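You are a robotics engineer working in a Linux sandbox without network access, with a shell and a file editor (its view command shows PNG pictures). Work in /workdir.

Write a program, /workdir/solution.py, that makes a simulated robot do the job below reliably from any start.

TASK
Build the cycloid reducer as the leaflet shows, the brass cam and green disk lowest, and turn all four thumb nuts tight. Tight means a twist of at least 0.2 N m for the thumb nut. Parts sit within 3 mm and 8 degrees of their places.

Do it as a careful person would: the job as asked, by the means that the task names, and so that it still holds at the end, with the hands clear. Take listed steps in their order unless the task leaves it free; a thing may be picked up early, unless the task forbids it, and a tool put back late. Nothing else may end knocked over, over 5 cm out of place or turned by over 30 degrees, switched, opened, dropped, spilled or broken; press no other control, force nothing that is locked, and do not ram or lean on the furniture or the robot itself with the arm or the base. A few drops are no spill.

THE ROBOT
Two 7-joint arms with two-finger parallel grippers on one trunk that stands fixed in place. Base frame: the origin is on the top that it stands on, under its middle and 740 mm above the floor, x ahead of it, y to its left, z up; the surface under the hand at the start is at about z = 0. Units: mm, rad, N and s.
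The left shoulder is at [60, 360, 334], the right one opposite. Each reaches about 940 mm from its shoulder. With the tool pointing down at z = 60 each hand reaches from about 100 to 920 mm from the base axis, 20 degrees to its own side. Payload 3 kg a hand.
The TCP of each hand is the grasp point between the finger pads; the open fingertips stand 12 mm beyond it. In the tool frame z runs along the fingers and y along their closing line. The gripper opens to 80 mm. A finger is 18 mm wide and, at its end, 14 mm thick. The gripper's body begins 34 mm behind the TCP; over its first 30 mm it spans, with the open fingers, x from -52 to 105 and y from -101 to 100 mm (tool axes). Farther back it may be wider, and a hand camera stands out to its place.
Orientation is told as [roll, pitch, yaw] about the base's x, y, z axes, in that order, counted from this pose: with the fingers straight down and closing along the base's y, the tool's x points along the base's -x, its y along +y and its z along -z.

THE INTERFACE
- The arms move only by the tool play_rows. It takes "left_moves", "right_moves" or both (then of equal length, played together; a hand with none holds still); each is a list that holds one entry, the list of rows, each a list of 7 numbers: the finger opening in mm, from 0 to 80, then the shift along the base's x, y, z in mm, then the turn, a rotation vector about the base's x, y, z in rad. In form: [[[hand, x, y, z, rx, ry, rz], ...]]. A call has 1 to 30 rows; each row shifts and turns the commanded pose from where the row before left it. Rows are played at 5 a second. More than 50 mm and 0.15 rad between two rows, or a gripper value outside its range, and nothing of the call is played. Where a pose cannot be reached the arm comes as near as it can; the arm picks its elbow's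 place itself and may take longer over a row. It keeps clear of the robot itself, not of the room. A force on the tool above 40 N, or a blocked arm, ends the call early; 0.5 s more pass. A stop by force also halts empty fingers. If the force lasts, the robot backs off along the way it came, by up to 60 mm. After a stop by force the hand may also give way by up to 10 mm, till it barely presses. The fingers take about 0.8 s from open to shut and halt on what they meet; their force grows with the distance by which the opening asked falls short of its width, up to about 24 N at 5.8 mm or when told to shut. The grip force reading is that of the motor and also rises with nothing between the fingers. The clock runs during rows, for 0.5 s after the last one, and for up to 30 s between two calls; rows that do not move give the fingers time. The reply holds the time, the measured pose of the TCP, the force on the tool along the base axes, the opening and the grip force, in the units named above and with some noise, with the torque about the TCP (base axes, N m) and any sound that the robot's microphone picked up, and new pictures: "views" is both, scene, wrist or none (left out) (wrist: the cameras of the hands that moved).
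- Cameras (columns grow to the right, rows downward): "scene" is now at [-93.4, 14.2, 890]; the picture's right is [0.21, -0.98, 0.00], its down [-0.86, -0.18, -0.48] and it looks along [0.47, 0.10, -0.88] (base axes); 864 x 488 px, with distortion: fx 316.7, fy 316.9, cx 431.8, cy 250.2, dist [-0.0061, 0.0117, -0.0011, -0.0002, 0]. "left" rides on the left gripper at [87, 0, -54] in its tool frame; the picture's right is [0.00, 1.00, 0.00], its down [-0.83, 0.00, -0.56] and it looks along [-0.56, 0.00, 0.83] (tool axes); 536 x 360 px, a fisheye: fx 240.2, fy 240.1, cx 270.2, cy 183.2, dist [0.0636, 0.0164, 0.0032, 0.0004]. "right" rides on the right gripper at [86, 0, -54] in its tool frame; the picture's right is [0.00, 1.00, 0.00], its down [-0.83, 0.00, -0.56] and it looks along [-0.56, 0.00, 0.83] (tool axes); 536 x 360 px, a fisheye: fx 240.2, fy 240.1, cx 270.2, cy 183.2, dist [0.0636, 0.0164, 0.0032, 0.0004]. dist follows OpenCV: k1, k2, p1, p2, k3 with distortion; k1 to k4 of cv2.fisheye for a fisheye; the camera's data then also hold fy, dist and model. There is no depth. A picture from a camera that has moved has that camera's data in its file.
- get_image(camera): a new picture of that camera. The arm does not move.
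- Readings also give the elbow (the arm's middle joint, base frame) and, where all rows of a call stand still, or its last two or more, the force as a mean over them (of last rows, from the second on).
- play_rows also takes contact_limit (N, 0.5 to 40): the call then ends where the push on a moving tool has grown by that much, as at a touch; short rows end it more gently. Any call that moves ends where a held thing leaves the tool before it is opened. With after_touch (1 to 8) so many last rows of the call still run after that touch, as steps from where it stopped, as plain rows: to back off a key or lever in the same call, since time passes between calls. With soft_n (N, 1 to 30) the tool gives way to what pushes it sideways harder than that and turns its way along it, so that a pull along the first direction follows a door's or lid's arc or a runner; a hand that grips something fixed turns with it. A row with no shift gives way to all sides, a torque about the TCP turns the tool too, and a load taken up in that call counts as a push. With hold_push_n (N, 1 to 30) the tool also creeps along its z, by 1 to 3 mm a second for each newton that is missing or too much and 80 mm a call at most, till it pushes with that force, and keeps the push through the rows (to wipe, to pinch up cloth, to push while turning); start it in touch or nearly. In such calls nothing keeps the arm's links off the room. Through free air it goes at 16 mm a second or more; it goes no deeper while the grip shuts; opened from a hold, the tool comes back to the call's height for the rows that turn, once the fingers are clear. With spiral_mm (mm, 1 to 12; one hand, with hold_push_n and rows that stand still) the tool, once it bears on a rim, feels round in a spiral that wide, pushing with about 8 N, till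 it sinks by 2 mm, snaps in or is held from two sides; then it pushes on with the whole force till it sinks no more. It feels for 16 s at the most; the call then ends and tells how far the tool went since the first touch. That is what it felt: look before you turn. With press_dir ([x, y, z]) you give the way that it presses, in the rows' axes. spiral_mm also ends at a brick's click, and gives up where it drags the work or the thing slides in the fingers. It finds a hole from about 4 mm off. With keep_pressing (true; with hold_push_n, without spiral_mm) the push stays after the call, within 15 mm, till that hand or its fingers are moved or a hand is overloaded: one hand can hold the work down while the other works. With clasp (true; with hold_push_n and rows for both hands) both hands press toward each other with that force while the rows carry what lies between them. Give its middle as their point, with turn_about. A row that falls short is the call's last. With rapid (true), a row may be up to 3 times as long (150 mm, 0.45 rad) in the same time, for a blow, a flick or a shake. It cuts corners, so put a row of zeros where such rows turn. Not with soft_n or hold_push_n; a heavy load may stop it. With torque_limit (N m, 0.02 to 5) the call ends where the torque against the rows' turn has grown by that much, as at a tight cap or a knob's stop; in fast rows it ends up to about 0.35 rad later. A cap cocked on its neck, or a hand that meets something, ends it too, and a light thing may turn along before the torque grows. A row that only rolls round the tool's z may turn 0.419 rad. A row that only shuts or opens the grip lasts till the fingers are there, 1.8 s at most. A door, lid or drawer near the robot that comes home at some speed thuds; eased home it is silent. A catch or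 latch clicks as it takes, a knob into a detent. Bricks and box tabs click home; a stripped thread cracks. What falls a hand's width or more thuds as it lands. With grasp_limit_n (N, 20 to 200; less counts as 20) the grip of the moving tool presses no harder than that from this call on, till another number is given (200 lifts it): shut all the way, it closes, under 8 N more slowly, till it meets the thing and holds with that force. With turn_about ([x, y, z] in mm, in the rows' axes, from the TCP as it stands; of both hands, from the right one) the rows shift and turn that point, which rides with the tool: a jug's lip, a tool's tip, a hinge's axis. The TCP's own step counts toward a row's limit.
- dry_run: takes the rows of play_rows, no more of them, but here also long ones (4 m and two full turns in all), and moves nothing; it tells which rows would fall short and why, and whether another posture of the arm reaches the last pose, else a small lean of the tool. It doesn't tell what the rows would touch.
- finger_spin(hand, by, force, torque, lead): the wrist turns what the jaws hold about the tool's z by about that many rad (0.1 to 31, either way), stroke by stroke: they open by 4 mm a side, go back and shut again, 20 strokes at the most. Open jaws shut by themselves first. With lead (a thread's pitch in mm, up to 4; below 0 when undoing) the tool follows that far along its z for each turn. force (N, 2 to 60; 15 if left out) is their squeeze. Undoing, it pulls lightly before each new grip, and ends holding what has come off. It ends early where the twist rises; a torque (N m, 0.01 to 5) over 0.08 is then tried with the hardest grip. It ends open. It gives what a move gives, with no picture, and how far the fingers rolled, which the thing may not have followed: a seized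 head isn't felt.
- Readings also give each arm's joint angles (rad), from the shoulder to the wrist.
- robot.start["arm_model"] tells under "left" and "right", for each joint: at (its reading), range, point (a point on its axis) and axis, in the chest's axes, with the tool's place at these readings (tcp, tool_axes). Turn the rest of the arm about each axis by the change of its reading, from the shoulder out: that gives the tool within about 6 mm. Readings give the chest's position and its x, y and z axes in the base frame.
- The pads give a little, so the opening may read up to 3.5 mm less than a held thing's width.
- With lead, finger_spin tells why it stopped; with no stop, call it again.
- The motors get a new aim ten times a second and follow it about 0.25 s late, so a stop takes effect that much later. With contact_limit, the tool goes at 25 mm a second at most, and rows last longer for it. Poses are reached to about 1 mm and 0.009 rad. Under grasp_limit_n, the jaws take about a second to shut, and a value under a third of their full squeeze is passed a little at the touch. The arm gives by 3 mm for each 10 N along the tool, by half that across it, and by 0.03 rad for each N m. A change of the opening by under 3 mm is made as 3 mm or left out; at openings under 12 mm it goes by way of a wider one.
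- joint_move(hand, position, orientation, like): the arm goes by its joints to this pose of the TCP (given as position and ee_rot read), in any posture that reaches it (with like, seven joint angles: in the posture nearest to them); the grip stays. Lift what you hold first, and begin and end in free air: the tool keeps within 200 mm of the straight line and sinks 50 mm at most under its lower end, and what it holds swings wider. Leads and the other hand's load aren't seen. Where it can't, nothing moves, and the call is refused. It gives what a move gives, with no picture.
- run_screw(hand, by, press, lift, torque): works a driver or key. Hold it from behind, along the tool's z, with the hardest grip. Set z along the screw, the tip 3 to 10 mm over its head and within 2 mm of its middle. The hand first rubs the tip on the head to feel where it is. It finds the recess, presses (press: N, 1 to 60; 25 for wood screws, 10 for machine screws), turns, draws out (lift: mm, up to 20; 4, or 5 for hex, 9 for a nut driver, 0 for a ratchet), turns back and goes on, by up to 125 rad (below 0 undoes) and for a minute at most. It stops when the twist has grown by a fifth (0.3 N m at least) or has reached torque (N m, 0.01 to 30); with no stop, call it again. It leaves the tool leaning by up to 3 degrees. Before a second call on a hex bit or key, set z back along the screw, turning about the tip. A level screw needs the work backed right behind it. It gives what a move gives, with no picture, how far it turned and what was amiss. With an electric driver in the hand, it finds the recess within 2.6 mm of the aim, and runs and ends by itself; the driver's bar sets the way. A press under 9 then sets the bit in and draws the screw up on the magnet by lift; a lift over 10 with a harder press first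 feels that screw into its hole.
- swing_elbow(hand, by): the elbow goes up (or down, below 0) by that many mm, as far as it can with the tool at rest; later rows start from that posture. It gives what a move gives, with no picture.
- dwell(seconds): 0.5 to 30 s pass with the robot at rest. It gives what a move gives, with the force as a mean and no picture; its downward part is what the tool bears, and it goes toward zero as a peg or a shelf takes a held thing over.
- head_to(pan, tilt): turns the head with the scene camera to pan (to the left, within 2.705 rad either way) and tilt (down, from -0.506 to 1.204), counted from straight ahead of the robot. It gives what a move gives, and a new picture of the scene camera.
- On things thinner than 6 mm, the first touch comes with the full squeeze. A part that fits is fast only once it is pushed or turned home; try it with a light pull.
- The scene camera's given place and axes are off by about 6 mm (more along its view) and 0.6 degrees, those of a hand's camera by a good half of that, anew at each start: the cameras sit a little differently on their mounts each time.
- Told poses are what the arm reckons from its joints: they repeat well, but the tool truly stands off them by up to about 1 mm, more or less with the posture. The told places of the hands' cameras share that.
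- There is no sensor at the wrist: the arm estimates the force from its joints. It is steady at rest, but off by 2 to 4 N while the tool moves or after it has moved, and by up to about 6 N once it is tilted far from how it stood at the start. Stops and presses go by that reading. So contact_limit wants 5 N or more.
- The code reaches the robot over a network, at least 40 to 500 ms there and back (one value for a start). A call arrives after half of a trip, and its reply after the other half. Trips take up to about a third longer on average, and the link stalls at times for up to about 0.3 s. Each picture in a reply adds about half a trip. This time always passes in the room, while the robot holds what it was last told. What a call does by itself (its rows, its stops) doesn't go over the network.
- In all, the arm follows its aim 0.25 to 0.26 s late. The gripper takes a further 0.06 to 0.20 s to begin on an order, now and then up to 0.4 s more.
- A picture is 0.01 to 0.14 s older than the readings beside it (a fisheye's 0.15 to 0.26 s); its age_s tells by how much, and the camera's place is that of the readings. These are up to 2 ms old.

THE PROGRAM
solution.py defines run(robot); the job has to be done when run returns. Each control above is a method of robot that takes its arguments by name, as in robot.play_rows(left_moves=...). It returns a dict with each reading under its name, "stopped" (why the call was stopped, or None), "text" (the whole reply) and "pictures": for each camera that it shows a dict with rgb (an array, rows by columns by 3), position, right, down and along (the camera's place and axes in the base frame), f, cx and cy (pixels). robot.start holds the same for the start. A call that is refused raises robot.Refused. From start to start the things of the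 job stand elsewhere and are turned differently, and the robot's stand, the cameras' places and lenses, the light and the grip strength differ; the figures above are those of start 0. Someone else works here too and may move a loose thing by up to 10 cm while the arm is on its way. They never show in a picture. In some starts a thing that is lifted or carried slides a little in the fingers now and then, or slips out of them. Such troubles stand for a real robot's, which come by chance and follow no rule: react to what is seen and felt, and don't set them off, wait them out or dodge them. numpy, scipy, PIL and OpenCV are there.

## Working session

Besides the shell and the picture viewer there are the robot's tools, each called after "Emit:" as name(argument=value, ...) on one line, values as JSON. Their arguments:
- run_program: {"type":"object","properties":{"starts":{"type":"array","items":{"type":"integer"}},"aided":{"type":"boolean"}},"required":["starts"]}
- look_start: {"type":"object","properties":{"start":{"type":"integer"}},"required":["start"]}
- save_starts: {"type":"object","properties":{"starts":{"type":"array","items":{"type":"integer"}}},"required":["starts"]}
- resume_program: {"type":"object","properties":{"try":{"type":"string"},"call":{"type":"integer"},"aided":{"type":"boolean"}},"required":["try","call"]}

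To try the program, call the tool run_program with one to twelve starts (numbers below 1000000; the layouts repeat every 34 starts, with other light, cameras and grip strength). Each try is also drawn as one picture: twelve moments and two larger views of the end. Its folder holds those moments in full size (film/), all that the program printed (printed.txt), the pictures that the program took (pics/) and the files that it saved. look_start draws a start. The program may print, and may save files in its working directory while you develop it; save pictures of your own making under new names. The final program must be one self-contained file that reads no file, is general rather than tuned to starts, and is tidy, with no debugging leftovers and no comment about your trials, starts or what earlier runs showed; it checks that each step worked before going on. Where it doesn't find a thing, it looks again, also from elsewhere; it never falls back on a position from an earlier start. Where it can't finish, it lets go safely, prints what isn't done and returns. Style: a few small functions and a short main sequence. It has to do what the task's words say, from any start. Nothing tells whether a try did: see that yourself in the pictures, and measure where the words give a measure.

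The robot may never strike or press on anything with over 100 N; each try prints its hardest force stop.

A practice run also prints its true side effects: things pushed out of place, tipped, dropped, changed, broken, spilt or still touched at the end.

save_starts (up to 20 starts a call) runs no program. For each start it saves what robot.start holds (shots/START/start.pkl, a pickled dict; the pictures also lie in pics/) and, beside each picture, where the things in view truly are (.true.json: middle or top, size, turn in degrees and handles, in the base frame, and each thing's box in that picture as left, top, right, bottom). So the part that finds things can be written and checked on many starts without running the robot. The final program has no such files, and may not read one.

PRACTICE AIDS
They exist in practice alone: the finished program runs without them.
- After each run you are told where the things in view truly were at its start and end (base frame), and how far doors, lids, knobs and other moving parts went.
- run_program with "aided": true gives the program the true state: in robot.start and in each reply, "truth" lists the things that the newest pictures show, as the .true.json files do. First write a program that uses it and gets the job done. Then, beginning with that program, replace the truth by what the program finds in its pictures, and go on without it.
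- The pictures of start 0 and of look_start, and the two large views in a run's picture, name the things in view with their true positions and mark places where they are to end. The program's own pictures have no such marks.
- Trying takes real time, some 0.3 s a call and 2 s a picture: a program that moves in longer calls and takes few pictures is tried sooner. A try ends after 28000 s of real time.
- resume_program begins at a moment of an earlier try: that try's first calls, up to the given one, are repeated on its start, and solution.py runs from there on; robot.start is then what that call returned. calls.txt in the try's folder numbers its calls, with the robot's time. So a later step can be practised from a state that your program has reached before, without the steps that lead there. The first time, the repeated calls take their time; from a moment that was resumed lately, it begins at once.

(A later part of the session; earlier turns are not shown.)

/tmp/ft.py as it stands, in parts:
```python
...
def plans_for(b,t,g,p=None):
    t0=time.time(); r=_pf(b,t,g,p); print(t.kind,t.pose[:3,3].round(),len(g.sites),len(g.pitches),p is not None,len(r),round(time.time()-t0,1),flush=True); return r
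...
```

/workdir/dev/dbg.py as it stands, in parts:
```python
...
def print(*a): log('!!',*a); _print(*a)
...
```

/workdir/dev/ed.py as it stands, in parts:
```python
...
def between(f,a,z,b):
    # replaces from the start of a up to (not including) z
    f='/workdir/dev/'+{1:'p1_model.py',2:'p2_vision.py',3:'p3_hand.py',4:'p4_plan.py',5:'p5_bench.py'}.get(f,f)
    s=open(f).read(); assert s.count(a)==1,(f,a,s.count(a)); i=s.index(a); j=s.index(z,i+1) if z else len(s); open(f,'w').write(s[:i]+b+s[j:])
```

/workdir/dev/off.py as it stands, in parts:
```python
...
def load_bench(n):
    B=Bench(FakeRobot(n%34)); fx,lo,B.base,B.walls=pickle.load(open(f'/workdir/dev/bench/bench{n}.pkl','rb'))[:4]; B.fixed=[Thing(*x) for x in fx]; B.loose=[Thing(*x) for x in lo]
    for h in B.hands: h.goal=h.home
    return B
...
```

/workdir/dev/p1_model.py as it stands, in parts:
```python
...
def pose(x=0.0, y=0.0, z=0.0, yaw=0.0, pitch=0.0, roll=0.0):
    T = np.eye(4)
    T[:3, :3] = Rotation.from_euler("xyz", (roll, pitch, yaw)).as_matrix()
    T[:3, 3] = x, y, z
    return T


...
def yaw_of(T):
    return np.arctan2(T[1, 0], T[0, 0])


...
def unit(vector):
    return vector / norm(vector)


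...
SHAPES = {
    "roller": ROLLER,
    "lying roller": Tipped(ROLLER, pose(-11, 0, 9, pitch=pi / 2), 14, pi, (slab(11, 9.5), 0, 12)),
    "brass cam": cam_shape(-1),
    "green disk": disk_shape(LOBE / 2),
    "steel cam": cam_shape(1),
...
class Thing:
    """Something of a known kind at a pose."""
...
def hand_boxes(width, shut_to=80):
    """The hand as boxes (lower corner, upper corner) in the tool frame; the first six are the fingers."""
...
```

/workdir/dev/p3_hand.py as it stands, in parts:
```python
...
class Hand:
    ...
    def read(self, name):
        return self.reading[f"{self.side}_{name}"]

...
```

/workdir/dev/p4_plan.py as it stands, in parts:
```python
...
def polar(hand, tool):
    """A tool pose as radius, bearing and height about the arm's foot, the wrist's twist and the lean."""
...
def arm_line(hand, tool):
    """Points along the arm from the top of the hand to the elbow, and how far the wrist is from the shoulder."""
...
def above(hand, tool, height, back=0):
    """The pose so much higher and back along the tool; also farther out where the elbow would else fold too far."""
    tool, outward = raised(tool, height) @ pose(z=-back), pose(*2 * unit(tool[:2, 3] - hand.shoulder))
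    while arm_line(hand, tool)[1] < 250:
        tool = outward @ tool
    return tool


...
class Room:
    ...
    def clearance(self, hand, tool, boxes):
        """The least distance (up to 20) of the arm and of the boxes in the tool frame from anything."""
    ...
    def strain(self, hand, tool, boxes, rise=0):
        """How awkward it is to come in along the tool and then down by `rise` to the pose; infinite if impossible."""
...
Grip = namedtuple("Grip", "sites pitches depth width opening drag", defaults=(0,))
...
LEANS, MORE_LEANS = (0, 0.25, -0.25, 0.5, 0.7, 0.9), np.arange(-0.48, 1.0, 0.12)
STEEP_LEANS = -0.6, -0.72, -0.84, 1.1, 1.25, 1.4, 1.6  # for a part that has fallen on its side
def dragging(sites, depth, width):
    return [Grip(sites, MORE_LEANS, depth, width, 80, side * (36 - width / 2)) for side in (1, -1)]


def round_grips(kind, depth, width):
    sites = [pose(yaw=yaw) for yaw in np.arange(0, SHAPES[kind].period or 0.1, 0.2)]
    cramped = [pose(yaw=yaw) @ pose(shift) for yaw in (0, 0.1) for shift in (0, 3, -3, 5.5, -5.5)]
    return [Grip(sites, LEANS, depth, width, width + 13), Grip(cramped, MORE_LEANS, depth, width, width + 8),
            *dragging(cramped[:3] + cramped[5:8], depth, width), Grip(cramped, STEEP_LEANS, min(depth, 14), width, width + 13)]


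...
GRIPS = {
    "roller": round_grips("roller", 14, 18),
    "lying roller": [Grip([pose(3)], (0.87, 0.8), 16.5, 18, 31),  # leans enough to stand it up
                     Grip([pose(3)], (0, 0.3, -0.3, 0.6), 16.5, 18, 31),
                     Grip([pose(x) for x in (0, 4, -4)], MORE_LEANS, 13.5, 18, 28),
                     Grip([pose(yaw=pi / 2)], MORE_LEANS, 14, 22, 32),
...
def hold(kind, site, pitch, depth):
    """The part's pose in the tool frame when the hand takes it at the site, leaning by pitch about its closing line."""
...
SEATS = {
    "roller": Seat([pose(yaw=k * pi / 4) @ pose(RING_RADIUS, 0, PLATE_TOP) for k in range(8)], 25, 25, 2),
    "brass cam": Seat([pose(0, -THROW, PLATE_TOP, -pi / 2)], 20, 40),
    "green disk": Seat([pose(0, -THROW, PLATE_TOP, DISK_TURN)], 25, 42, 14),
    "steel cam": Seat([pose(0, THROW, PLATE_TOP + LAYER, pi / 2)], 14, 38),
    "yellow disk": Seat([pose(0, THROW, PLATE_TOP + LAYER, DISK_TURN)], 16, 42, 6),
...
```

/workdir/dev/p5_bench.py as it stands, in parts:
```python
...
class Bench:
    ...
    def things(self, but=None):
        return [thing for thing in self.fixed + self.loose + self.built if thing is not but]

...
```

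```bash
cd /workdir/dev; tail -n +331 p5_bench.py; cat drop.py; cat t_smoke.py; cat off.py
```

```text
    """Takes the thing with the grip if there is a plan for it; gives the hand that did."""
    for plan in plans_for(bench, thing, grip, purpose):
        pick = choose(bench, plan.picks)
        if pick and (not purpose or choose(bench, plan.ends)):
            bench.tried.append(pick)
            thing.pose = pick.pose
            grasp(bench, pick.hand, thing, grip, inv(pick.path[-1]) @ pick.pose)
            return pick.hand
    return None


def fetch(bench, part):
    """Takes a part of this kind, if it can in a way that suits its seat, else in any way, else one that is in the way."""
    wanted = sorted((thing for thing in bench.loose if thing.part == part),
                    key=lambda thing: (thing.flat, thing.kind == part, apart(thing.pose, bench.base)))
    if not wanted:
        raise Stuck(f"the {part} was not found")
    gaps = {thing: apart(thing.pose, wanted[0].pose) - thing.shape.radius for thing in bench.loose if thing.part != part}
    around_it = sorted((thing for thing in gaps if gaps[thing] < 130), key=gaps.get)
    for thing, grip, purpose in ([(thing, GRIPS[thing.kind][0], partial(seatings, bench, part)) for thing in wanted]
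                                 + [(thing, grip, None) for thing in wanted + around_it for grip in GRIPS[thing.kind]]):
        if hand := take(bench, thing, grip, purpose):
            return hand
    if any([bench.park(hand) for hand in bench.hands]):
        raise Failed(f"the {part} cannot be reached from here")
    for thing, cover in product(wanted, [thing for thing in bench.loose if thing.part == "cover" != part]):
        if hand := rake(bench, thing, cover):
            return hand
    raise Stuck(f"the {part} cannot be reached")


def rake(bench, thing, cover):
    """Rakes a thing out of a corner with the cover if there is a plan for it; gives the hand that holds the cover."""
    for twist in (0.8, -0.8):
        for view in bench.look_at(bench.hands, thing.middle, 200, twist):
            bench.notice([view])
    if thing not in bench.loose:
        raise Failed(f"the {thing.kind} is not where it was")
    purpose = partial(rakings, bench, sweeps(bench, thing, cover))
    hand = take(bench, cover, GRIPS["cover"][0], purpose)
    if way := hand and choose(bench, purpose(bench.room(), hand, hand.load.pose)):
        bench.tried.append(way)
        bench.travel(hand, way.path[0])
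        if all(hand.feel_to(tool, 8, 20) or hand.feel_to(tool, 8, 20) for tool in way.path[1:4]):
            thing.pose = pose(*step_between(*way.path[2:4])[:3]) @ thing.pose
        hand.move(raised(hand.goal, 30), pose(*step_between(*way.path[3::2])[:3]) @ hand.goal, pace=10)
    return hand


def close_in(bench, hand, thing, grip, held):
    """Brings the open jaws round the thing, looking at it twice on the way; tells whether nothing was in their way."""
    hand.aim = grip.opening
    bench.travel(hand, above(hand, thing.pose @ inv(held), 10, FAR))
    far = hand.look()
    bench.notice([far])
    if thing not in bench.loose or bench.room(thing).clearance(hand, thing.pose @ inv(held), hand_boxes(hand.aim)) < -1:
        raise Failed(f"the {thing.kind} is not quite where it was")
    if not hand.feel_to(above(hand, thing.pose @ inv(held), 10, NEAR), 12, 12):
        return False
    views = [view for view in (hand.look(), far) if view.share(thing, bench.things(thing)) > 0.3]
    if views and not (bench.confirm(thing, views[:1]) and bench.confirm(thing, views)):
        bench.loose.remove(thing)
        raise Failed(f"the {thing.kind} is gone")
    tool = thing.pose @ inv(held)
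    hand.move(above(hand, tool, 10, NEAR - 10), pace=12)
    return hand.feel_to(raised(tool, 10), 12, 10) and hand.feel_to(tool, 12, 10)


def grasp(bench, hand, thing, grip, held):
    """Grips the thing and lifts it off."""
    if close_in(bench, hand, thing, grip, held):
        hand.grip(0)
    if not abs(hand.width - grip.width + 0.7) < 2.5:
        hand.grip(grip.opening)
        hand.move(above(hand, hand.goal, 5, NEAR), pace=12)
        raise Failed(f"the {thing.kind} was missed")
    bench.loose.remove(thing)
    hand.load, hand.load_views = Thing(thing.part, pose(y=-grip.drag) @ inv(hand.tool) @ thing.pose @ thing.shape.turn), []
    hand.move(raised(hand.goal, 10), above(hand, hand.goal, 10, NEAR), pace=12)
    inspect(hand)


def inspect(hand):
    """Looks how the load sits in the fingers; gives the view and how far that is from what was believed, if it shows."""
    load, view = hand.load, hand.look()
    shape, views = load.shape, [view.in_hand()]
    spread = 1, 1, 0.5, 0.02, 0.02, 1.5 / shape.radius if shape.period else 0.001
    T, match = fit(shape, load.pose, views, spread)
    if match < 0.75:
        shifts = np.linspace(-10, 10, 21)
        slides = [pose(x, 0, z, pitch=pitch) @ T for x, z, pitch in grid(shifts, shifts, np.linspace(-0.35, 0.35, 15))]
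        slid, slid_match = fit(shape, best_pose(shape, slides, views, blur=1.5), views, spread)
        if slid_match > max(match + 0.1, 0.6):
            T, match, hand.load_views = slid, slid_match, []
    if load.part in KEYED:
        hand.load_views += views
        turned = best_of(shape, [T @ pose(yaw=yaw) for yaw in shape.turns(1.2 / shape.radius)], hand.load_views)
        T = fit(shape, turned if abs(yaw_of(inv(T) @ turned)) > 4 / shape.radius else T, views, spread)[0]
    change, load.pose = step_of(inv(load.pose) @ T), T
    return view, norm(change * (1, 1, 1, 30, 30, 30)) if match > 0.35 else np.inf


def true_seat(bench, hand, view, place):
    """The seat as this view shows it: the arm's errors differ with its posture, and the flange has some play."""
    others = bench.built + [Thing(hand.load.kind, view.tool @ hand.load.pose)]
    base, match = fit(BASE, bench.base, [view], (2, 2, 2, 0.002, 0.002, 0.01), others)
    place = base @ inv(bench.base) @ place
    if hand.load.part == "bearing":
        flange = others.pop(-2)
        found, match = fit(flange.shape, base @ inv(bench.base) @ flange.pose, [view], (2, 2, 0.3, 0.002, 0.002, 0.001), others)
        place[:2, 3] = found[:2, 3] if match > 0.4 else place[:2, 3]
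    return place


def insert(bench, hand):
    """Brings the load to a free seat and lets it go there; tells whether it went in."""
    seat = SEATS[hand.load.part]
    for _ in range(4):
        way = choose(bench, seatings(bench, hand.load.part, bench.room(), hand, hand.load.pose))
        if way is None:
            return False
        bench.tried.append(way)
        place = raised(way.pose, -seat.drop)
        bench.travel(hand, raised(place, seat.free + 12) @ inv(hand.load.pose))
        view, change = inspect(hand)
        if change > 4:
            continue
        aim = true_seat(bench, hand, view, place)
        over, down = (raised(aim, height) @ inv(hand.load.pose) for height in (seat.free, seat.drop))
        hand.move(over, pace=6)
        if not hand.feel_to(down, 4, 8):
            hand.press_in(10)
        if hand.tool[2, 3] < down[2, 3] + 2.5:
            return check_seat(bench, hand, let_go(hand, seat.opening, hand.load.kind, place), aim)
        hand.move(raised(hand.goal, over[2, 3] - hand.goal[2, 3]), pace=10)
    return False


def let_go(hand, opening, kind, T):
    hand.load = None
    hand.grip(opening)
    hand.move(raised(hand.goal, 20), above(hand, hand.goal, 20, NEAR), pace=15)
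    return Thing(kind, T)


def check_seat(bench, hand, thing, aim):
    """Looks, if need be from several sides, whether the thing sits right down on its seat; if not, it counts as loose."""
    views, others = [hand.look()], bench.things()
    for twists in ((), (1.2,), (-1.2,)):
        views += [view for twist in twists for view in bench.look_at([hand], aim[:3, 3], 160, twist)]
        T = best_of(thing.shape, [raised(aim, z) for z in range(0, SEATS[thing.part].free, 3)], views, others)
        T, match = fit(thing.shape, T, views, (1, 1, 2, 0.02, 0.02, 0.03), others)
        if match > 0.4 and apart(aim, T) < 3 and abs(T[2, 3] - aim[2, 3]) < 3:
            bench.built.append(thing)
            return True
    if match > 0.4:
        bench.loose.append(Thing(thing.kind, T))
    raise Failed(f"the {thing.kind} is not on its seat")


def put_aside(bench, hand):
    """Sets the load down on a free spot, if possible so that it can be taken from there straight to its seat."""
    kind, held = hand.load.kind, resting(hand.load)
    room, opening = bench.room(), hand.width + 11
    turned = [[pose(*spot, 0, yaw) for yaw in np.arange(0, 2 * pi, 0.3)] for spot in free_spots(bench, SHAPES[kind].radius)]
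    ways = [way for poses in turned for way in ways_to(bench, room, hand, held, poses, hand_boxes(opening), 20)[:6:2]]
    for purpose, way in product((partial(seatings, bench, kind), None), ways):
        if plans_for(bench, Thing(kind, way.pose), GRIPS[kind][0], purpose) and choose(bench, [way]):
            bench.tried.append(way)
            bench.travel(hand, way.path[1])
            hand.feel_to(raised(way.path[2], -1.5), 3, 7)
            if hand.tool[2, 3] > way.path[2][2, 3] + 15:
                raise Failed("the spot is not free")
            upright = (inv(held) @ hand.load.pose)[2, 2] > 0.99  # else it has to be looked for once it has settled
            return bench.loose.extend([let_go(hand, opening, kind, way.pose)] * int(upright))
    raise Stuck(f"there is no room to set the {kind} down")


def install(bench, part):
    """Gets one more part of this kind onto its seat, or else one step nearer to it; tells which."""
    hand = next((hand for hand in bench.hands if hand.load), None)
    if hand is None:
        bench.search(part)
        hand = fetch(bench, part)
    if hand.load.part == part and insert(bench, hand):
        return True
    put_aside(bench, hand)
    return False


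def tighten(bench, nut):
    """Runs a nut some way down its stud; tells whether it is then felt to be tight and seen to be down."""
    opening, room = GRIPS["nut"][0].opening, bench.room(nut)
    held = hold("nut", pose(), 0, 8)
    strokes = {hand: [from_polar(hand, *polar(hand, nut.pose @ inv(held))[:3], twist) for twist in np.linspace(-0.3, -2.6, 9)]
               for hand in bench.hands}
    hand = min(strokes, key=lambda hand: sum(min(room.strain(hand, T, hand_boxes(opening)), 99) for T in strokes[hand]))
    hand.aim = opening
    bench.travel(hand, above(hand, strokes[hand][0], 35))
    bench.straighten(hand)
    locate_nut(bench, hand, nut)
    tool = pose(*nut.pose[:3, 3] - (strokes[hand][0] @ held)[:3, 3]) @ strokes[hand][0]
    hand.move(raised(tool, 22), pace=12)
    hand.feel_to(tool, 6, 10)
    angle = 2 * pi * (nut.pose[2, 3] - NUT_DOWN + 1.5) / NUT_PITCH
    tight = hand.spin(np.clip(angle, 6, 18), 1.25 * TIGHT) or hand.spin(0.5, 1.1 * TIGHT)
    if tight:
        hand.spin(0.5, 1.6 * TIGHT)
    hand.grip(opening)
    hand.move(raised(hand.goal, 20), above(hand, hand.goal, 45), pace=15)
    locate_nut(bench, hand, nut)
    return tight and nut.pose[2, 3] < NUT_DOWN + 2


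def locate_nut(bench, hand, nut):
    """Looks how far down its stud a nut is."""
    views, others = [hand.look()], bench.things(nut)
    poses = [raised(nut.pose, z - nut.pose[2, 3]) @ pose(yaw=yaw)
             for z in np.arange(NUT_DOWN - 1, NUT_START + 3, 0.75) for yaw in nut.shape.turns(0.1)]
    nut.pose, match = fit(nut.shape, best_pose(nut.shape, poses, views, others), views, (0.5, 0.5, 1, 0.001, 0.001, 0.1), others)


def persist(bench, step, what, goes):
    """Has so many goes at a step, each from what is then seen and felt; tells whether it was done."""
    bench.tried.clear()
    for _ in range(goes):
        bench.refused.clear()
        try:
            if step(bench, what):
                return True
        except Failed as mishap:
            print(f"Trying again: {mishap}.")
    return False


def withdraw(bench):
    """Sets down what is still held and takes both hands out of the way."""
    for hand in sorted(bench.hands, key=lambda hand: not hand.load):
        with suppress(Failed, Stuck):
            if hand.load:
                put_aside(bench, hand)
        with suppress(Failed):
            if hand.load:
                hand.feel_to(raised(hand.goal, -hand.goal[2, 3]), 6, 8)
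                let_go(hand, hand.width + 11, hand.load.kind, hand.tool @ hand.load.pose)
        with suppress(Failed):
            bench.park(hand)


def run(robot):
    bench = Bench(robot)
    try:
        survey(bench)
        for part in ORDER:
            if not persist(bench, install, part, 20):
                raise Stuck(f"the {part} did not go in")
        slack = [nut for nut in bench.built[-4:] if not persist(bench, tighten, nut, 8)]
        print(f"Not done: {len(slack)} of the nuts did not come tight." if slack else "The reducer is built and tight.")
    except Stuck as trouble:
        print(f"Not done: {trouble}. Still to fit: {', '.join(ORDER[len(bench.built):])}. No nut is tight yet.")
    finally:
        withdraw(bench)


# ---- development only: lets parts fall on purpose, to practise finding them again
_CHANCE={'roller':.35,'brass cam':.3,'steel cam':.3,'green disk':.45,'yellow disk':.45,'flange':1,'bearing':.6,'cover':.6,'nut':.4}
def main(robot):
    rng=np.random.default_rng(int(abs(sum(robot.start['left_position'])+3*sum(robot.start['right_position']))*10)+SEED)
    corner=any(norm(np.subtract(t['centre'][:2],(169,-318)))<4 for t in robot.start['truth']) if 'truth' in robot.start else False
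    pending=[None]; follow=Bench.follow
    def dropping(b,hand,route):
        if not (hand.load and hand.load.part==pending[0] and _who(3)=='insert'): return follow(b,hand,route)
        pending[0]=None; k=int(rng.integers(1,max(2,len(route)))); follow(b,hand,route[:max(0,k-2)])
        rows=rows_along([hand.goal,*route[max(0,k-2):k]],0,49)+rows_along(route[k-1:k+2],hand.width+10,49)[:3]+[[hand.width+10,0,0,0,0,0,0]]*3
        hand.load=None; hand.play(rows); hand.grip(0); hand.goal=hand.tool; log('    DROP',hand.goal[:3,3],'base',b.base[:3,3]); raise Failed('dropped on purpose')
    Bench.follow=dropping
    bench=Bench(robot)
    try:
        survey(bench)
        for part in ['roller']*8 if corner else ['roller']*2+ORDER[8:-2]:
            pending[0]=part if not corner and rng.random()<_CHANCE[part] else None
            if not persist(bench,install,part,20): raise Stuck(f'the {part} did not go in')
        print('tight',[persist(bench,tighten,nut,8) for nut in bench.built[-1:] if nut.kind=='nut'])
    except Stuck as e: print('STUCK',e)
    finally: withdraw(bench)
SEED=0
exec(open('/workdir/dev/off.py').read())
# smoke test of the planning code with a robot that always says yes
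Hand.reaches=lambda h,p:True
Hand.straighten=lambda h:None
def mv(h,*p,**k): h.goal=p[-1]
Hand.move=mv
def ft(h,g,*a): h.goal=g; return True
Hand.feel_to=ft
Hand.tool=property(lambda h:h.__dict__.get('goal',h.model_tool))
def gr(h,w): h.aim=w
Hand.grip=gr
def grasp(bench,hand,thing,grip,held):
    bench.travel(hand,above(hand,thing.pose@inv(held),10,FAR)); hand.goal=thing.pose@inv(held)
    bench.loose.remove(thing); hand.load=Thing(thing.part,pose(y=-grip.drag)@held@thing.shape.turn); hand.goal=above(hand,hand.goal,10,NEAR)
inspect=lambda h:(None,0)
true_seat=lambda b,h,v,p:p
def check_seat(b,h,t,a): b.built.append(t); return True
Bench.look_at=lambda *a:[]
Bench.search=lambda *a:None
Hand.askew=0
_pa=put_aside
def put_aside(b,h):
    k=h.load.kind; n=len(b.loose); _pa(b,h)
    if len(b.loose)==n: b.loose.append(Thing(k,pose(*h.goal[:2,3]))); print('  (not upright)')
    print('  aside',k)
for n in map(int,sys.argv[1:]):
    B=load_bench(n); t=time.time()
    try:
        for part in ORDER:
            if not persist(B,install,part,20): print('FAIL',part); break
    except Stuck as e: print('STUCK',e)
    print(n,len(B.built),round(time.time()-t),flush=True)
# offline helpers: exec the library, rebuild Views from saved runs
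import pickle,sys,glob,json,time
exec(''.join(open(f).read() for f in sorted(glob.glob('/workdir/dev/p[0-9]_*.py'))))
np.set_printoptions(precision=2,suppress=True,linewidth=170)
def loadpic(p):
    c=json.load(open(p.replace('.png','.json'))); c['rgb']=cv2.imread(p)[:,:,::-1].copy(); return c
class FakeRobot:
    def __init__(s,n): s.start=pickle.load(open(f'/workdir/shots/{n}/start.pkl','rb'))
def mkview(p,h,w=80):
    h.reading=dict(h.reading); h.reading[h.side+'_gripper_width']=w; return View(loadpic(p),h)
def overlay(v,items,k=3,box=None,gain=1.3,others=()):
    im=cv2.resize(np.clip((v.tones**2-8)*gain,0,255).astype('uint8'),None,fx=k,fy=k,interpolation=cv2.INTER_CUBIC)
    for shape,T in items:
        P,_=v.edges(shape,T,others)
        for u in v.project(apply(T,P)): cv2.circle(im,tuple(np.round((u+.5)*k-.5).astype(int)),0 if k<4 else 1,(255,0,255),-1)
    if box: im=im[box[1]*k:box[3]*k,box[0]*k:box[2]*k]
    return np.ascontiguousarray(im[:,:,::-1])
def state(run):
    return eval([l for f in glob.glob(f'/workdir/runs/{run}*/**/*.txt',recursive=True) for l in open(f) if l.startswith('STATE')][-1][6:])
def strength(v,shape,T,others=()):
    P,t=v.edges(shape,T,others)
    uv,n=v.normals(P,t,T)
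    c=norm(sample(v.tones,(uv+.6*n)[None])-sample(v.tones,(uv-.6*n)[None]),axis=-1)[0]
    return np.sqrt(c).mean()
def tune(make,x0,steps,cases,rounds=4):
    # cases: (view,T,spread,others); coordinate search on shape parameters, refitting poses
    x=np.array(x0,float); steps=np.array(steps,float); Ts=[c[1] for c in cases]
    f=lambda x:np.mean([strength(c[0],sh,T,c[3]) for sh in [make(*map(float,x))] for c,T in zip(cases,Ts)])
    for r in range(rounds):
        Ts=[fit(make(*map(float,x)),T,[c[0]],c[2],c[3],reaches=(2,1.5,1.5))[0] for c,T in zip(cases,Ts)]
        for i in range(len(x)):
            ds=np.linspace(-2,2,7)*steps[i]; vals=[f(x+np.eye(len(x))[i]*d) for d in ds]
            x[i]+=ds[np.argmax(vals)]
        steps*=.6; print(x,round(max(vals),3))
    return x,Ts
def zoom(v,shape,T,half,k,others=(),dots=True,gain=1.3):
    u=v.project(apply(T,np.array([0,0,shape.height/2]))).astype(int); u=np.clip(u,half,np.array(v.tones.shape[1::-1])-half)
    return overlay(v,[(shape,T)] if dots else [],k,(u[0]-half,u[1]-half,u[0]+half,u[1]+half),gain,others)
def load_run(n,run='030'):
    d=glob.glob(f'/workdir/runs/{run}_start{n}')[0]; S=eval(open(d+'/state.txt').read()[6:]); r=FakeRobot(n%34)
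    hands=[Hand(r,'left'),Hand(r,'right')]; views=[]
    for h,m,b in zip(hands,S['mount'],S['base']):
        h.mount,h.base=np.array(m),np.array(b)
        views.append([mkview(f,h) for f in sorted(glob.glob(f'{d}/pics/*_{h.side}.png')) if '/000_' not in f])
    return hands,views
def truths(n):
    out=[]
    for f in sorted(glob.glob(f'/workdir/shots/{n}/pics/*.true.json')):
        for t in json.load(open(f))['things']:
            if not any(t['centre']==o['centre'] for o in out): out.append(t)
    return out
L12=[1,18,2,3,6,7,10,13,14,20,24,33]
def load_bench(n):
    B=Bench(FakeRobot(n%34)); fx,lo,B.base,B.walls=pickle.load(open(f'/workdir/dev/bench/bench{n}.pkl','rb'))[:4]; B.fixed=[Thing(*x) for x in fx]; B.loose=[Thing(*x) for x in lo]
    for h in B.hands: h.goal=h.home
    return B
def load_state(run,call=None):
    d=glob.glob(f'/workdir/runs/{run}')[0]; n=int(d.split('start')[-1])
    fs=sorted(glob.glob(d+'/state_*.pkl')); f=fs[0] if call is None else f'{d}/state_{call:04d}.pkl'
    fx,lo,base,walls,bu,H=pickle.load(open(f,'rb')); B=Bench(FakeRobot(n%34)); T=lambda ts:[Thing(*t) for t in ts]
    B.fixed,B.loose,B.built,B.base,B.walls=T(fx),T(lo),T(bu),base,walls
    for h,x in zip(B.hands,H): h.__dict__.update(x); h.load=h.load and Thing(*h.load)
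    B.files=[f for f in sorted(glob.glob(d+'/pics/*.png')) if '/000_' not in f]
    B.view=lambda f,w=80:mkview(f if isinstance(f,str) else glob.glob(f'{d}/pics/{f:03d}_*.png')[0],B.hands['right' in (f if isinstance(f,str) else glob.glob(f'{d}/pics/{f:03d}_*.png')[0])],w)
    return B
def view_at(run,call):
    # the view of the program's call number, with the state of the step that it belongs to
    d=f'/workdir/runs/{run}'; st=max(int(f[-8:-4]) for f in glob.glob(d+'/state_*.pkl') if int(f[-8:-4])<call)
    B=load_state(run,st); L=[]; w={'l':80,'r':80}
    import re
    for l in open(d+'/log.txt'):
        m=re.search(r' ([lr]) \[.* w ([\d.]+) ',l)
        if m: w[m[1]]=float(m[2])
        if l.startswith('    pic '): L.append((int(l.split()[1]),w[l.split()[2][0]]))
    k=[c for c,_ in L].index(call)
    return B,B.view(B.files[k],L[k][1])
```

```bash
cd /workdir/dev; cat > t_l32.py <<'E'
exec(open('/workdir/dev/off.py').read())
B=load_bench(32)
for t in B.things(): print(t.kind,t.pose[:3,3],round(yaw_of(t.pose),2))
cam=[t for t in B.loose if t.kind=='brass cam'][0]
for gi,g in enumerate(GRIPS['brass cam']):
    P=plans_for(B,cam,g); print(gi,len(P),[ (round(p.cost,1),p.picks[0].hand.side,polar(p.picks[0].hand,p.picks[0].path[-1])) for p in P[:3]])
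# rollers on
B.loose=[t for t in B.loose if t.part!='roller']; B.built=[Thing('roller',B.base@p) for p in SEATS['roller'].places]
for gi,g in enumerate(GRIPS['brass cam']):
    P=plans_for(B,cam,g); print(gi,len(P),[ (round(p.cost,1),p.picks[0].hand.side,polar(p.picks[0].hand,p.picks[0].path[-1])) for p in P[:3]])
E
python3 t_l32.py; cat /tmp/sa.txt | tail -5; cat /tmp/sb.txt
```

```text
mast [0. 0. 0.] 0.0
arm [ 60. 360.   0.] 0.0
arm [  60. -360.    0.] 0.0
base [310.44  49.96   0.15] 0.0
leaflet [570.22  35.56   0.02] -0.02
rack [ 326.58 -204.31   -0.02] 1.33
cover [379.64 230.21   0.02] -0.25
green disk [212.3  466.24   0.01] -0.24
yellow disk [392.61 432.13   0.02] 0.33
flange [ 494.23 -145.57   -0.07] -0.01
bearing [ 311.77 -373.25   -0.  ] -0.0
brass cam [208.53  51.16   0.  ] -2.57
steel cam [514.11 364.48  -0.  ] -1.0
nut [498.45  27.97  -0.01] -0.3
nut [ 419.02 -466.45   -0.  ] 0.03
nut [ 603.42 -276.95    0.  ] -0.21
nut [ 466.72 -233.21   -0.  ] -0.33
roller [ 446.94 -300.46    0.  ] -0.0
roller [405.29 -16.2    0.  ] -0.0
roller [ 218.75 -112.65    0.01] -0.0
roller [ 319.18 -294.22    6.  ] -0.0
roller [ 148.23 -149.06    0.  ] -0.0
roller [111.68  19.69   0.  ] 0.0
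roller [188.27  -4.98   0.01] -0.0
roller [  50.59 -102.33    0.01] -0.0
0 0 []
1 0 []
2 0 []
3 0 []
4 0 []
0 0 []
1 0 []
2 0 []
3 0 []
4 0 []
  aside roller
  aside green disk
  aside yellow disk
Trying again: the bearing cannot be reached from here.
STUCK the bearing cannot be reached
18 13 325
  aside yellow disk
19 19 90
  (not upright)
  aside roller
  aside green disk
20 19 69
  aside yellow disk
21 19 100
22 19 93
  aside yellow disk
23 19 103
  aside yellow disk
24 19 86
  (not upright)
  aside roller
  aside brass cam
  aside yellow disk
25 19 107
26 19 84
27 19 93
  aside yellow disk
28 19 97
  aside yellow disk
29 19 106
  aside yellow disk
30 19 94
31 19 67
Trying again: the brass cam cannot be reached from here.
STUCK the brass cam cannot be reached
32 8 54
  aside green disk
  aside yellow disk
33 19 66
```

```bash
cd /workdir/dev; cat > t_l32.py <<'E'
exec(open('/workdir/dev/off.py').read())
B=load_bench(32)
cam=[t for t in B.loose if t.kind=='brass cam'][0]
B.loose=[t for t in B.loose if t.part!='roller']; B.built=[Thing('roller',B.base@p) for p in SEATS['roller'].places]
room=B.room(cam); res=[]
for depth in (6.5,5,4):
 for pitch in np.arange(-.84,1.3,.06):
  for yaw in np.arange(0,2*pi,.05):
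    for h in B.hands:
        tool=pose(*cam.pose[:3,3],yaw)@inv(hold('brass cam',pose(),pitch,depth))
        bx=hand_boxes(38,30)
        c=room.clearance(h,tool,bx)
        if c>-3:
            cs=[room.clearance(h,above(h,tool,10,b),bx) for b in (0,25,55,90)]
            arms,st=arm_line(h,tool); bend=(unit(arms[1]-arms[-1])-tool[:3,2])[:2]@unit(tool[:2,3]-h.shoulder)
            res.append((min(c,*cs),c,depth,pitch,yaw,h.side,cs,st,bend,polar(h,tool)[3],room.strain(h,tool,bx,10)))
res.sort(key=lambda r:-r[0])
for r in res[:25]: print(*[np.round(x,2) if not isinstance(x,str) else x for x in r])
print()
res.sort(key=lambda r:-r[1])
for r in res[:25]: print(*[np.round(x,2) if not isinstance(x,str) else x for x in r])
E
python3 t_l32.py
```

```text
5.48 5.48 4 0.66 2.8 left [ 9.39 13.68 15.52  8.02] 249.79 -0.58 -1.57 inf
4.84 4.84 5 0.66 2.8 left [ 9.74 13.05 15.86  7.94] 250.36 -0.58 -1.57 inf
4.39 4.39 5 0.66 2.75 left [ 4.55  8.45 12.28 14.51] 248.74 -0.63 -1.62 inf
4.08 5.02 4 0.66 2.75 left [ 4.08  7.16 11.09 14.66] 248.17 -0.62 -1.62 inf
3.94 4.1 6.5 -0.48 5.95 left [3.94 7.11 9.92 7.52] 249.76 -0.38 1.58 inf
3.83 3.83 6.5 0.66 2.8 left [ 9.15 13.1  17.33  7.7 ] 251.26 -0.59 -1.57 inf
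3.77 5.39 4 -0.48 6.0 left [ 5.08 12.3  14.39  3.77] 250.65 -0.34 1.62 inf
3.38 3.38 6.5 0.66 2.75 left [ 6.75  8.28 12.26 14.28] 249.66 -0.63 -1.62 inf
3.35 4.67 5 -0.48 6.0 left [ 5.57 12.87 14.37  3.35] 251.09 -0.35 1.62 inf
3.31 3.31 4 -0.42 6.25 right [ 6.07 14.85 14.85  8.06] 355.2 0.16 -2.04 8.18
3.28 7.13 4 -0.48 6.25 right [10.6  13.61  7.36  3.28] 355.74 0.13 -2.04 8.7
3.15 3.5 4 -0.42 0.0 right [ 6.04 10.16 10.16  3.15] 353.13 0.14 -2.01 8.57
3.03 6.7 5 -0.48 6.25 right [10.56 13.07  7.14  3.03] 356.08 0.13 -2.04 9.05
3.0 3.0 4 -0.42 6.2 right [ 6.   20.   20.   13.71] 358.41 0.19 -2.09 8.33
2.81 2.81 4 0.72 2.75 left [ 8.6  11.32 13.96  5.7 ] 249.91 -0.69 -1.62 inf
2.8 3.0 5 -0.42 0.0 right [ 6.41 10.17 10.16  2.8 ] 353.37 0.14 -2.01 9.05
2.76 2.76 4 -0.42 6.15 left [ 5.81 16.12  3.74  7.06] 257.41 -0.19 1.77 inf
2.76 2.76 4 -0.42 6.15 right [ 5.81 20.   20.   11.87] 361.7 0.22 -2.14 8.4
2.72 2.72 5 -0.42 6.25 right [ 6.45 14.85 14.85  7.71] 355.47 0.16 -2.04 9.0
2.57 2.57 4 -0.42 6.1 left [ 5.52 15.06  8.21  7.06] 255.31 -0.22 1.72 inf
2.57 2.57 4 -0.42 6.1 right [ 5.52 20.   20.   10.8 ] 365.06 0.25 -2.19 8.39
2.48 4.04 6.5 -0.48 6.0 left [ 5.84 13.42 14.31  2.48] 251.53 -0.35 1.63 inf
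2.42 2.65 4 -0.54 5.95 left [ 4.27  8.33 11.98  2.42] 248.58 -0.44 1.58 inf
2.39 2.39 6.5 -0.42 6.25 right [ 7.09 14.9  14.85  7.18] 355.91 0.16 -2.04 9.5
2.37 2.37 5 -0.42 6.2 right [ 6.37 20.   20.   13.21] 358.7 0.19 -2.09 9.25

-27.95 13.18 4 0.78 3.0 left [ 13.98   7.8   -9.55 -27.95] 265.5 -0.49 -1.37 inf
-27.79 12.87 5 0.78 3.0 left [ 13.94   7.64  -9.46 -27.79] 266.15 -0.49 -1.37 inf
-23.73 11.85 4 0.72 3.0 left [ 16.28  12.86  -4.49 -23.73] 262.21 -0.45 -1.37 inf
-19.13 11.64 4 0.72 2.95 left [ 19.15  14.88  -0.02 -19.13] 258.99 -0.5 -1.42 inf
-27.72 11.37 6.5 0.78 3.0 left [ 13.94   9.1   -8.57 -27.72] 267.13 -0.5 -1.37 inf
-23.72 11.21 5 0.72 3.0 left [ 15.91  12.18  -4.71 -23.72] 262.8 -0.45 -1.37 inf
-19.14 11.0 5 0.72 2.95 left [ 18.52  14.24  -0.23 -19.14] 259.59 -0.5 -1.42 inf
-13.89 10.72 4 0.72 2.9 left [ 18.05  17.22   4.83 -13.89] 256.13 -0.55 -1.47 inf
-23.58 10.1 6.5 0.72 3.0 left [ 15.48  11.8   -4.85 -23.58] 263.75 -0.45 -1.37 inf
-13.92 10.08 5 0.72 2.9 left [ 16.37  17.     5.14 -13.92] 256.74 -0.55 -1.47 inf
-19.01 9.89 6.5 0.72 2.95 left [ 17.41  13.92   0.24 -19.01] 260.57 -0.5 -1.42 inf
-13.33 9.46 6.5 0.72 2.9 left [ 15.36  16.32   5.02 -13.33] 257.74 -0.55 -1.47 inf
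-23.73 9.14 6.5 0.78 2.95 left [ 10.72  11.17  -5.16 -23.73] 263.72 -0.55 -1.42 inf
-24.78 8.69 5 0.78 2.95 left [ 11.7    9.84  -5.   -24.78] 262.71 -0.55 -1.42 inf
-24.93 8.53 4 0.78 2.95 left [ 12.41  10.03  -5.08 -24.93] 262.04 -0.54 -1.42 inf
-24.9 8.1 5 0.84 3.0 left [  8.18   7.02  -9.91 -24.9 ] 270.3 -0.53 -1.37 inf
-28.04 8.02 4 0.72 3.05 left [ 12.14   9.23  -8.6  -28.04] 265.76 -0.4 -1.32 inf
-27.99 7.76 5 0.72 3.05 left [ 11.52   9.21  -8.82 -27.99] 266.35 -0.4 -1.32 inf
-25.03 7.76 4 0.84 3.0 left [  8.03   7.52 -10.13 -25.03] 269.55 -0.53 -1.37 inf
-27.82 7.54 6.5 0.72 3.05 left [ 10.77   9.78  -8.97 -27.82] 267.27 -0.4 -1.32 inf
-7.7 7.52 4 0.72 2.85 left [15.93 20.   10.48 -7.7 ] 253.66 -0.59 -1.52 inf
-1.82 7.46 4 -0.48 0.0 right [10.57 10.13  2.76 -1.82] 353.37 0.11 -2.01 inf
-9.87 7.46 4 -0.48 0.0 left [10.57  8.9  -6.06 -9.87] 264.15 -0.15 1.91 inf
-1.34 7.44 5 0.72 3.75 right [ 0.85 13.24  8.15 -1.34] 318.82 -0.54 1.74 inf
-38.27 7.44 5 0.72 3.75 left [  0.85   0.43 -17.22 -38.27] 336.01 0.32 -0.62 inf
```

Emit:
look_start(start=32)

```text
t: 0.0
left_position: [509.6, 97.2, 350.7]
left_ee_rot: [-0.002, 0.0, 0.004]
left_contact_force: [0.0, 0.0, 0.0]
left_moment: [0.0, 0.0, 0.0]
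left_gripper_width: 80.0
left_finger_force: 0.2
left_joint angles: [0.449, -0.094, 0.079, 2.131, 0.009, 1.105, 0.524]
left_elbow: [104.0, 332.0, 656.2]
right_position: [486.8, -333.3, 381.3]
right_ee_rot: [0.002, -0.004, -0.005]
right_contact_force: [0.0, 0.0, 0.0]
right_moment: [0.0, 0.0, 0.0]
right_gripper_width: 80.0
right_finger_force: 0.2
right_joint angles: [-0.012, -0.403, 0.066, 2.361, 0.03, 1.18, 0.044]
right_elbow: [12.0, -354.2, 656.8]
chest position: [0.1, 0.3, 334.0]
chest axes: [[1.0, 0.0, 0.0], [0.0, 1.0, 0.0], [0.0, 0.0, 1.0]]
head pan, tilt: [0.168, 1.115]
pictures: runs/042_start32/pics/000_scene.png, runs/042_start32/pics/000_right.png, runs/042_start32/pics/000_left.png
```

View /workdir/runs/042_start32/pics/000_scene.png

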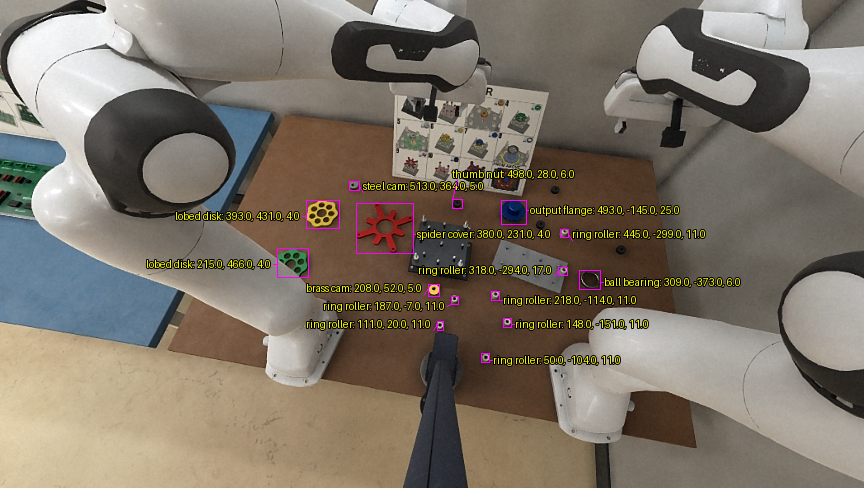

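```bash
cd /workdir/dev; cat ed.py; cat dbg.py; python3 - <<'E'
exec(open('ed.py').read())
between(4,'def round_grips','def wall_grips','''def round_grips(kind, depth, width):
    def sites(step, *shifts):
        return [pose(yaw=yaw) @ pose(shift) for yaw in np.arange(0, SHAPES[kind].period or 0.2, step) for shift in shifts]
    cramped = sites(0.1, 0, 3, -3, 5.5, -5.5)
    return [Grip(sites(0.2, 0), LEANS, depth, width, width + 13), Grip(cramped, MORE_LEANS, depth, width, width + 8),
            *dragging(sites(0.1, 0, 3, -3), depth, width), Grip(cramped, STEEP_LEANS, min(depth, 14), width, width + 13)]


''')
E
sed -n '/^def round_grips/,/^GRIPS/p' p4_plan.py
```

```text
def sub(f,a,b):
    f='/workdir/dev/'+{1:'p1_model.py',2:'p2_vision.py',3:'p3_hand.py',4:'p4_plan.py',5:'p5_bench.py'}.get(f,f)
    s=open(f).read(); assert s.count(a)==1,(f,a,s.count(a)); open(f,'w').write(s.replace(a,b))
def between(f,a,z,b):
    # replaces from the start of a up to (not including) z
    f='/workdir/dev/'+{1:'p1_model.py',2:'p2_vision.py',3:'p3_hand.py',4:'p4_plan.py',5:'p5_bench.py'}.get(f,f)
    s=open(f).read(); assert s.count(a)==1,(f,a,s.count(a)); i=s.index(a); j=s.index(z,i+1) if z else len(s); open(f,'w').write(s[:i]+b+s[j:])


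# ---- development logging
import sys as _sys, time as _time
np.set_printoptions(precision=1,suppress=True,linewidth=200,sign=' ')
S6=np.array((1,1,1,57.3,57.3,57.3))
_log=open('log.txt','w'); _print=print; _calls=[0]
def log(*a): _print(*a,file=_log,flush=True)
def print(*a): log('!!',*a); _print(*a)
def _who(k=2): return _sys._getframe(k).f_code.co_name
def _name(shape): return next((k for k,s in SHAPES.items() if s is shape),'BASE' if shape is BASE else '?')
_fit=fit
def fit(shape,guess,views,*a,**k):
    T,m=_fit(shape,guess,views,*a,**k); w=_who()
    if w=='confirm': w+='<'+_who(3)
    if (w!='confirm<notice' or m<.55) and w not in ('calibrate','<genexpr>'): log(f'    fit {w} {_name(shape)} {m:.2f}',step_of(inv(guess)@T)*S6,'at',T[:3,3])
    return T,m
_best_of=best_of
def best_of(shape,poses,*a,**k):
    T=_best_of(shape,poses,*a,**k); log(f'    best_of {_who()} {_name(shape)} {[i for i,p in enumerate(poses) if p is T]}/{len(poses)}'); return T
_tilted=tilted_pose
def tilted_pose(kind,*a):
    T,m=_tilted(kind,*a); log(f'    tilted {kind} {m:.2f}',Thing(kind,T).middle,f'tilt {np.arccos(T[2,2]):.2f} call {_calls[0]}'); return T,m
def _wrap(name,show=lambda *a:''):
    f=globals()[name]
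    def g(*a,**k):
        log(f'  > {name}',show(*a,**k),f'call {_calls[0]}'); t=_time.process_time(); r=f(*a,**k)
        if _time.process_time()-t>25: log(f'  < {name} cpu {_time.process_time()-t:.0f}')
        return r
    globals()[name]=g
import pickle as _pk
def _dump(b):
    T=lambda ts:[(t.kind,t.pose) for t in ts]
    H=[{k:(T([v])[0] if k=='load' and v else v) for k,v in h.__dict__.items() if k not in ('robot','reading','load_views')} for h in b.hands]
    _pk.dump((T(b.fixed),T(b.loose),b.base,b.walls,T(b.built),H),open(f'state_{_calls[0]:04d}.pkl','wb')); return ''
def _restore(robot,data):
    fx,lo,base,walls,bu,H=_pk.loads(data); b=Bench.__new__(Bench); T=lambda ts:[Thing(*t) for t in ts]
    b.fixed,b.loose,b.built,b.base,b.walls,b.tried,b.refused,b.hands,b.unfound=T(fx),T(lo),T(bu),base,walls,[],[],[],Counter()
    r=robot.dwell(seconds=.5)
    for d in H:
        h=Hand.__new__(Hand); h.__dict__.update(d); h.robot,h.reading,h.load_views=robot,r,[]; h.load=h.load and Thing(*h.load); b.hands.append(h)
    return b
_wrap('install',lambda b,p:p.upper()+_dump(b)); _wrap('put_aside',lambda b,h:f'tilt {np.arccos((inv(resting(h.load))@h.load.pose)[2,2]):.2f}'); _wrap('survey'); _wrap('tighten',lambda b,n,*a:str(n.pose[:3,3])+_dump(b))
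_wrap('grasp',lambda b,h,t,g,held:f'{h.side} {t.kind} {t.pose[:3,3]} tilt {np.arccos(min(1,t.pose[2,2])):.2f} grip {[i for i,x in enumerate(GRIPS[t.kind]) if x is g]} polar {polar(h,t.pose@inv(held))*(1,57.3,1,57.3,57.3,57.3)}')
def _state(h): return f"{h.side[0]} {np.array(h.read('position'))} F {np.array(h.read('contact_force'))} w {h.width} el {norm(h.read('elbow')-arm_line(h,h.tool)[0][-1]):.0f} {(h.reading['stopped'] or '')[-110:]}"
def _method(name,show):
    f=getattr(Hand,name)
    def g(h,*a,**k):
        try: r=f(h,*a,**k)
        except Failed: log(f'    {name} FAILED <{_who()}',_state(h),h.read('joint angles')); raise
        s=show(h,r,*a,**k)
        if s is not None: log(f'    {name}',s,_state(h))
        return r
    setattr(Hand,name,g)
_method('feel_to',lambda h,r,g,*a:step_between(g,h.tool)*S6); _method('press_in',lambda *a:''); _method('grip',lambda h,r,w:None if w else '')
_method('spin',lambda h,r,*a:f"{a} rolled {h.reading['fingers rolled']} twist {polar(h,h.tool)[3]:.2f}"); _method('move',lambda *a,**k:None)
_method('reaches',lambda h,r,p:None if r else f'NO {_who(4)} {p[-1][:3,3]} '+h.robot.last_dry[h.robot.last_dry.find('fall short'):][:120])
class _Robot:
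    def __init__(s,r): s._r=r; s.start=r.start; s.Refused=r.Refused
    def __getattr__(s,n):
        def g(**k):
            _calls[0]+=1
            try: r=getattr(s._r,n)(**k)
            except s.Refused as e: log('    REFUSED',n,str(e)[:150]); raise
            if n=='swing_elbow': log('    swing',k['hand'],r[k['hand']+'_joint angles'],r['stopped'])
            if n=='dry_run': s.last_dry=r['text']
            if n=='joint_move': log('    joint_move',k['hand'],r[k['hand']+'_joint angles'],r['stopped'])
            if 'sound' in r or 'thud' in r.get('text','') or 'crack' in r.get('text',''): log('    SOUND',r.get('sound'))
            for c in r.get('pictures',{}): log(f'    pic {_calls[0]} {c}')
            return r
        return g
_run=run
def run(robot):
    import traceback
    try: globals().get('main',_run)(_Robot(robot))
    except Exception: print(traceback.format_exc())
    _print('calls',_calls[0],'cpu',round(_time.process_time()))
def _resume(robot):
    bench=_restore(robot,STATE); globals()['Bench']=lambda r:bench; globals()['survey']=lambda b:None
    rest=ORDER[len(bench.built):]; _all=list(ORDER)
    class _O(list):
        def __iter__(s): return iter(rest)
    globals()['ORDER']=_O(_all); _run(robot)
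def round_grips(kind, depth, width):
    def sites(step, *shifts):
        return [pose(yaw=yaw) @ pose(shift) for yaw in np.arange(0, SHAPES[kind].period or 0.2, step) for shift in shifts]
    cramped = sites(0.1, 0, 3, -3, 5.5, -5.5)
    return [Grip(sites(0.2, 0), LEANS, depth, width, width + 13), Grip(cramped, MORE_LEANS, depth, width, width + 8),
            *dragging(sites(0.1, 0, 3, -3), depth, width), Grip(cramped, STEEP_LEANS, min(depth, 14), width, width + 13)]


def wall_grips(lobe):
    """One finger in a disk's bore, the other on a lobe of its rim."""
    sites = [pose(yaw=lobe) @ pose(30.6, yaw=yaw) for yaw in (pi / 2, -pi / 2)]
    return [Grip(sites, (0,), 4, 36, 46), Grip(sites, (0.4, -0.4, 0.55, 0.7, 0.85), 7, 36.3, 46)]


# The first grip of a kind is for seating it; the others get it out of cramped places.
GRIPS = {
```

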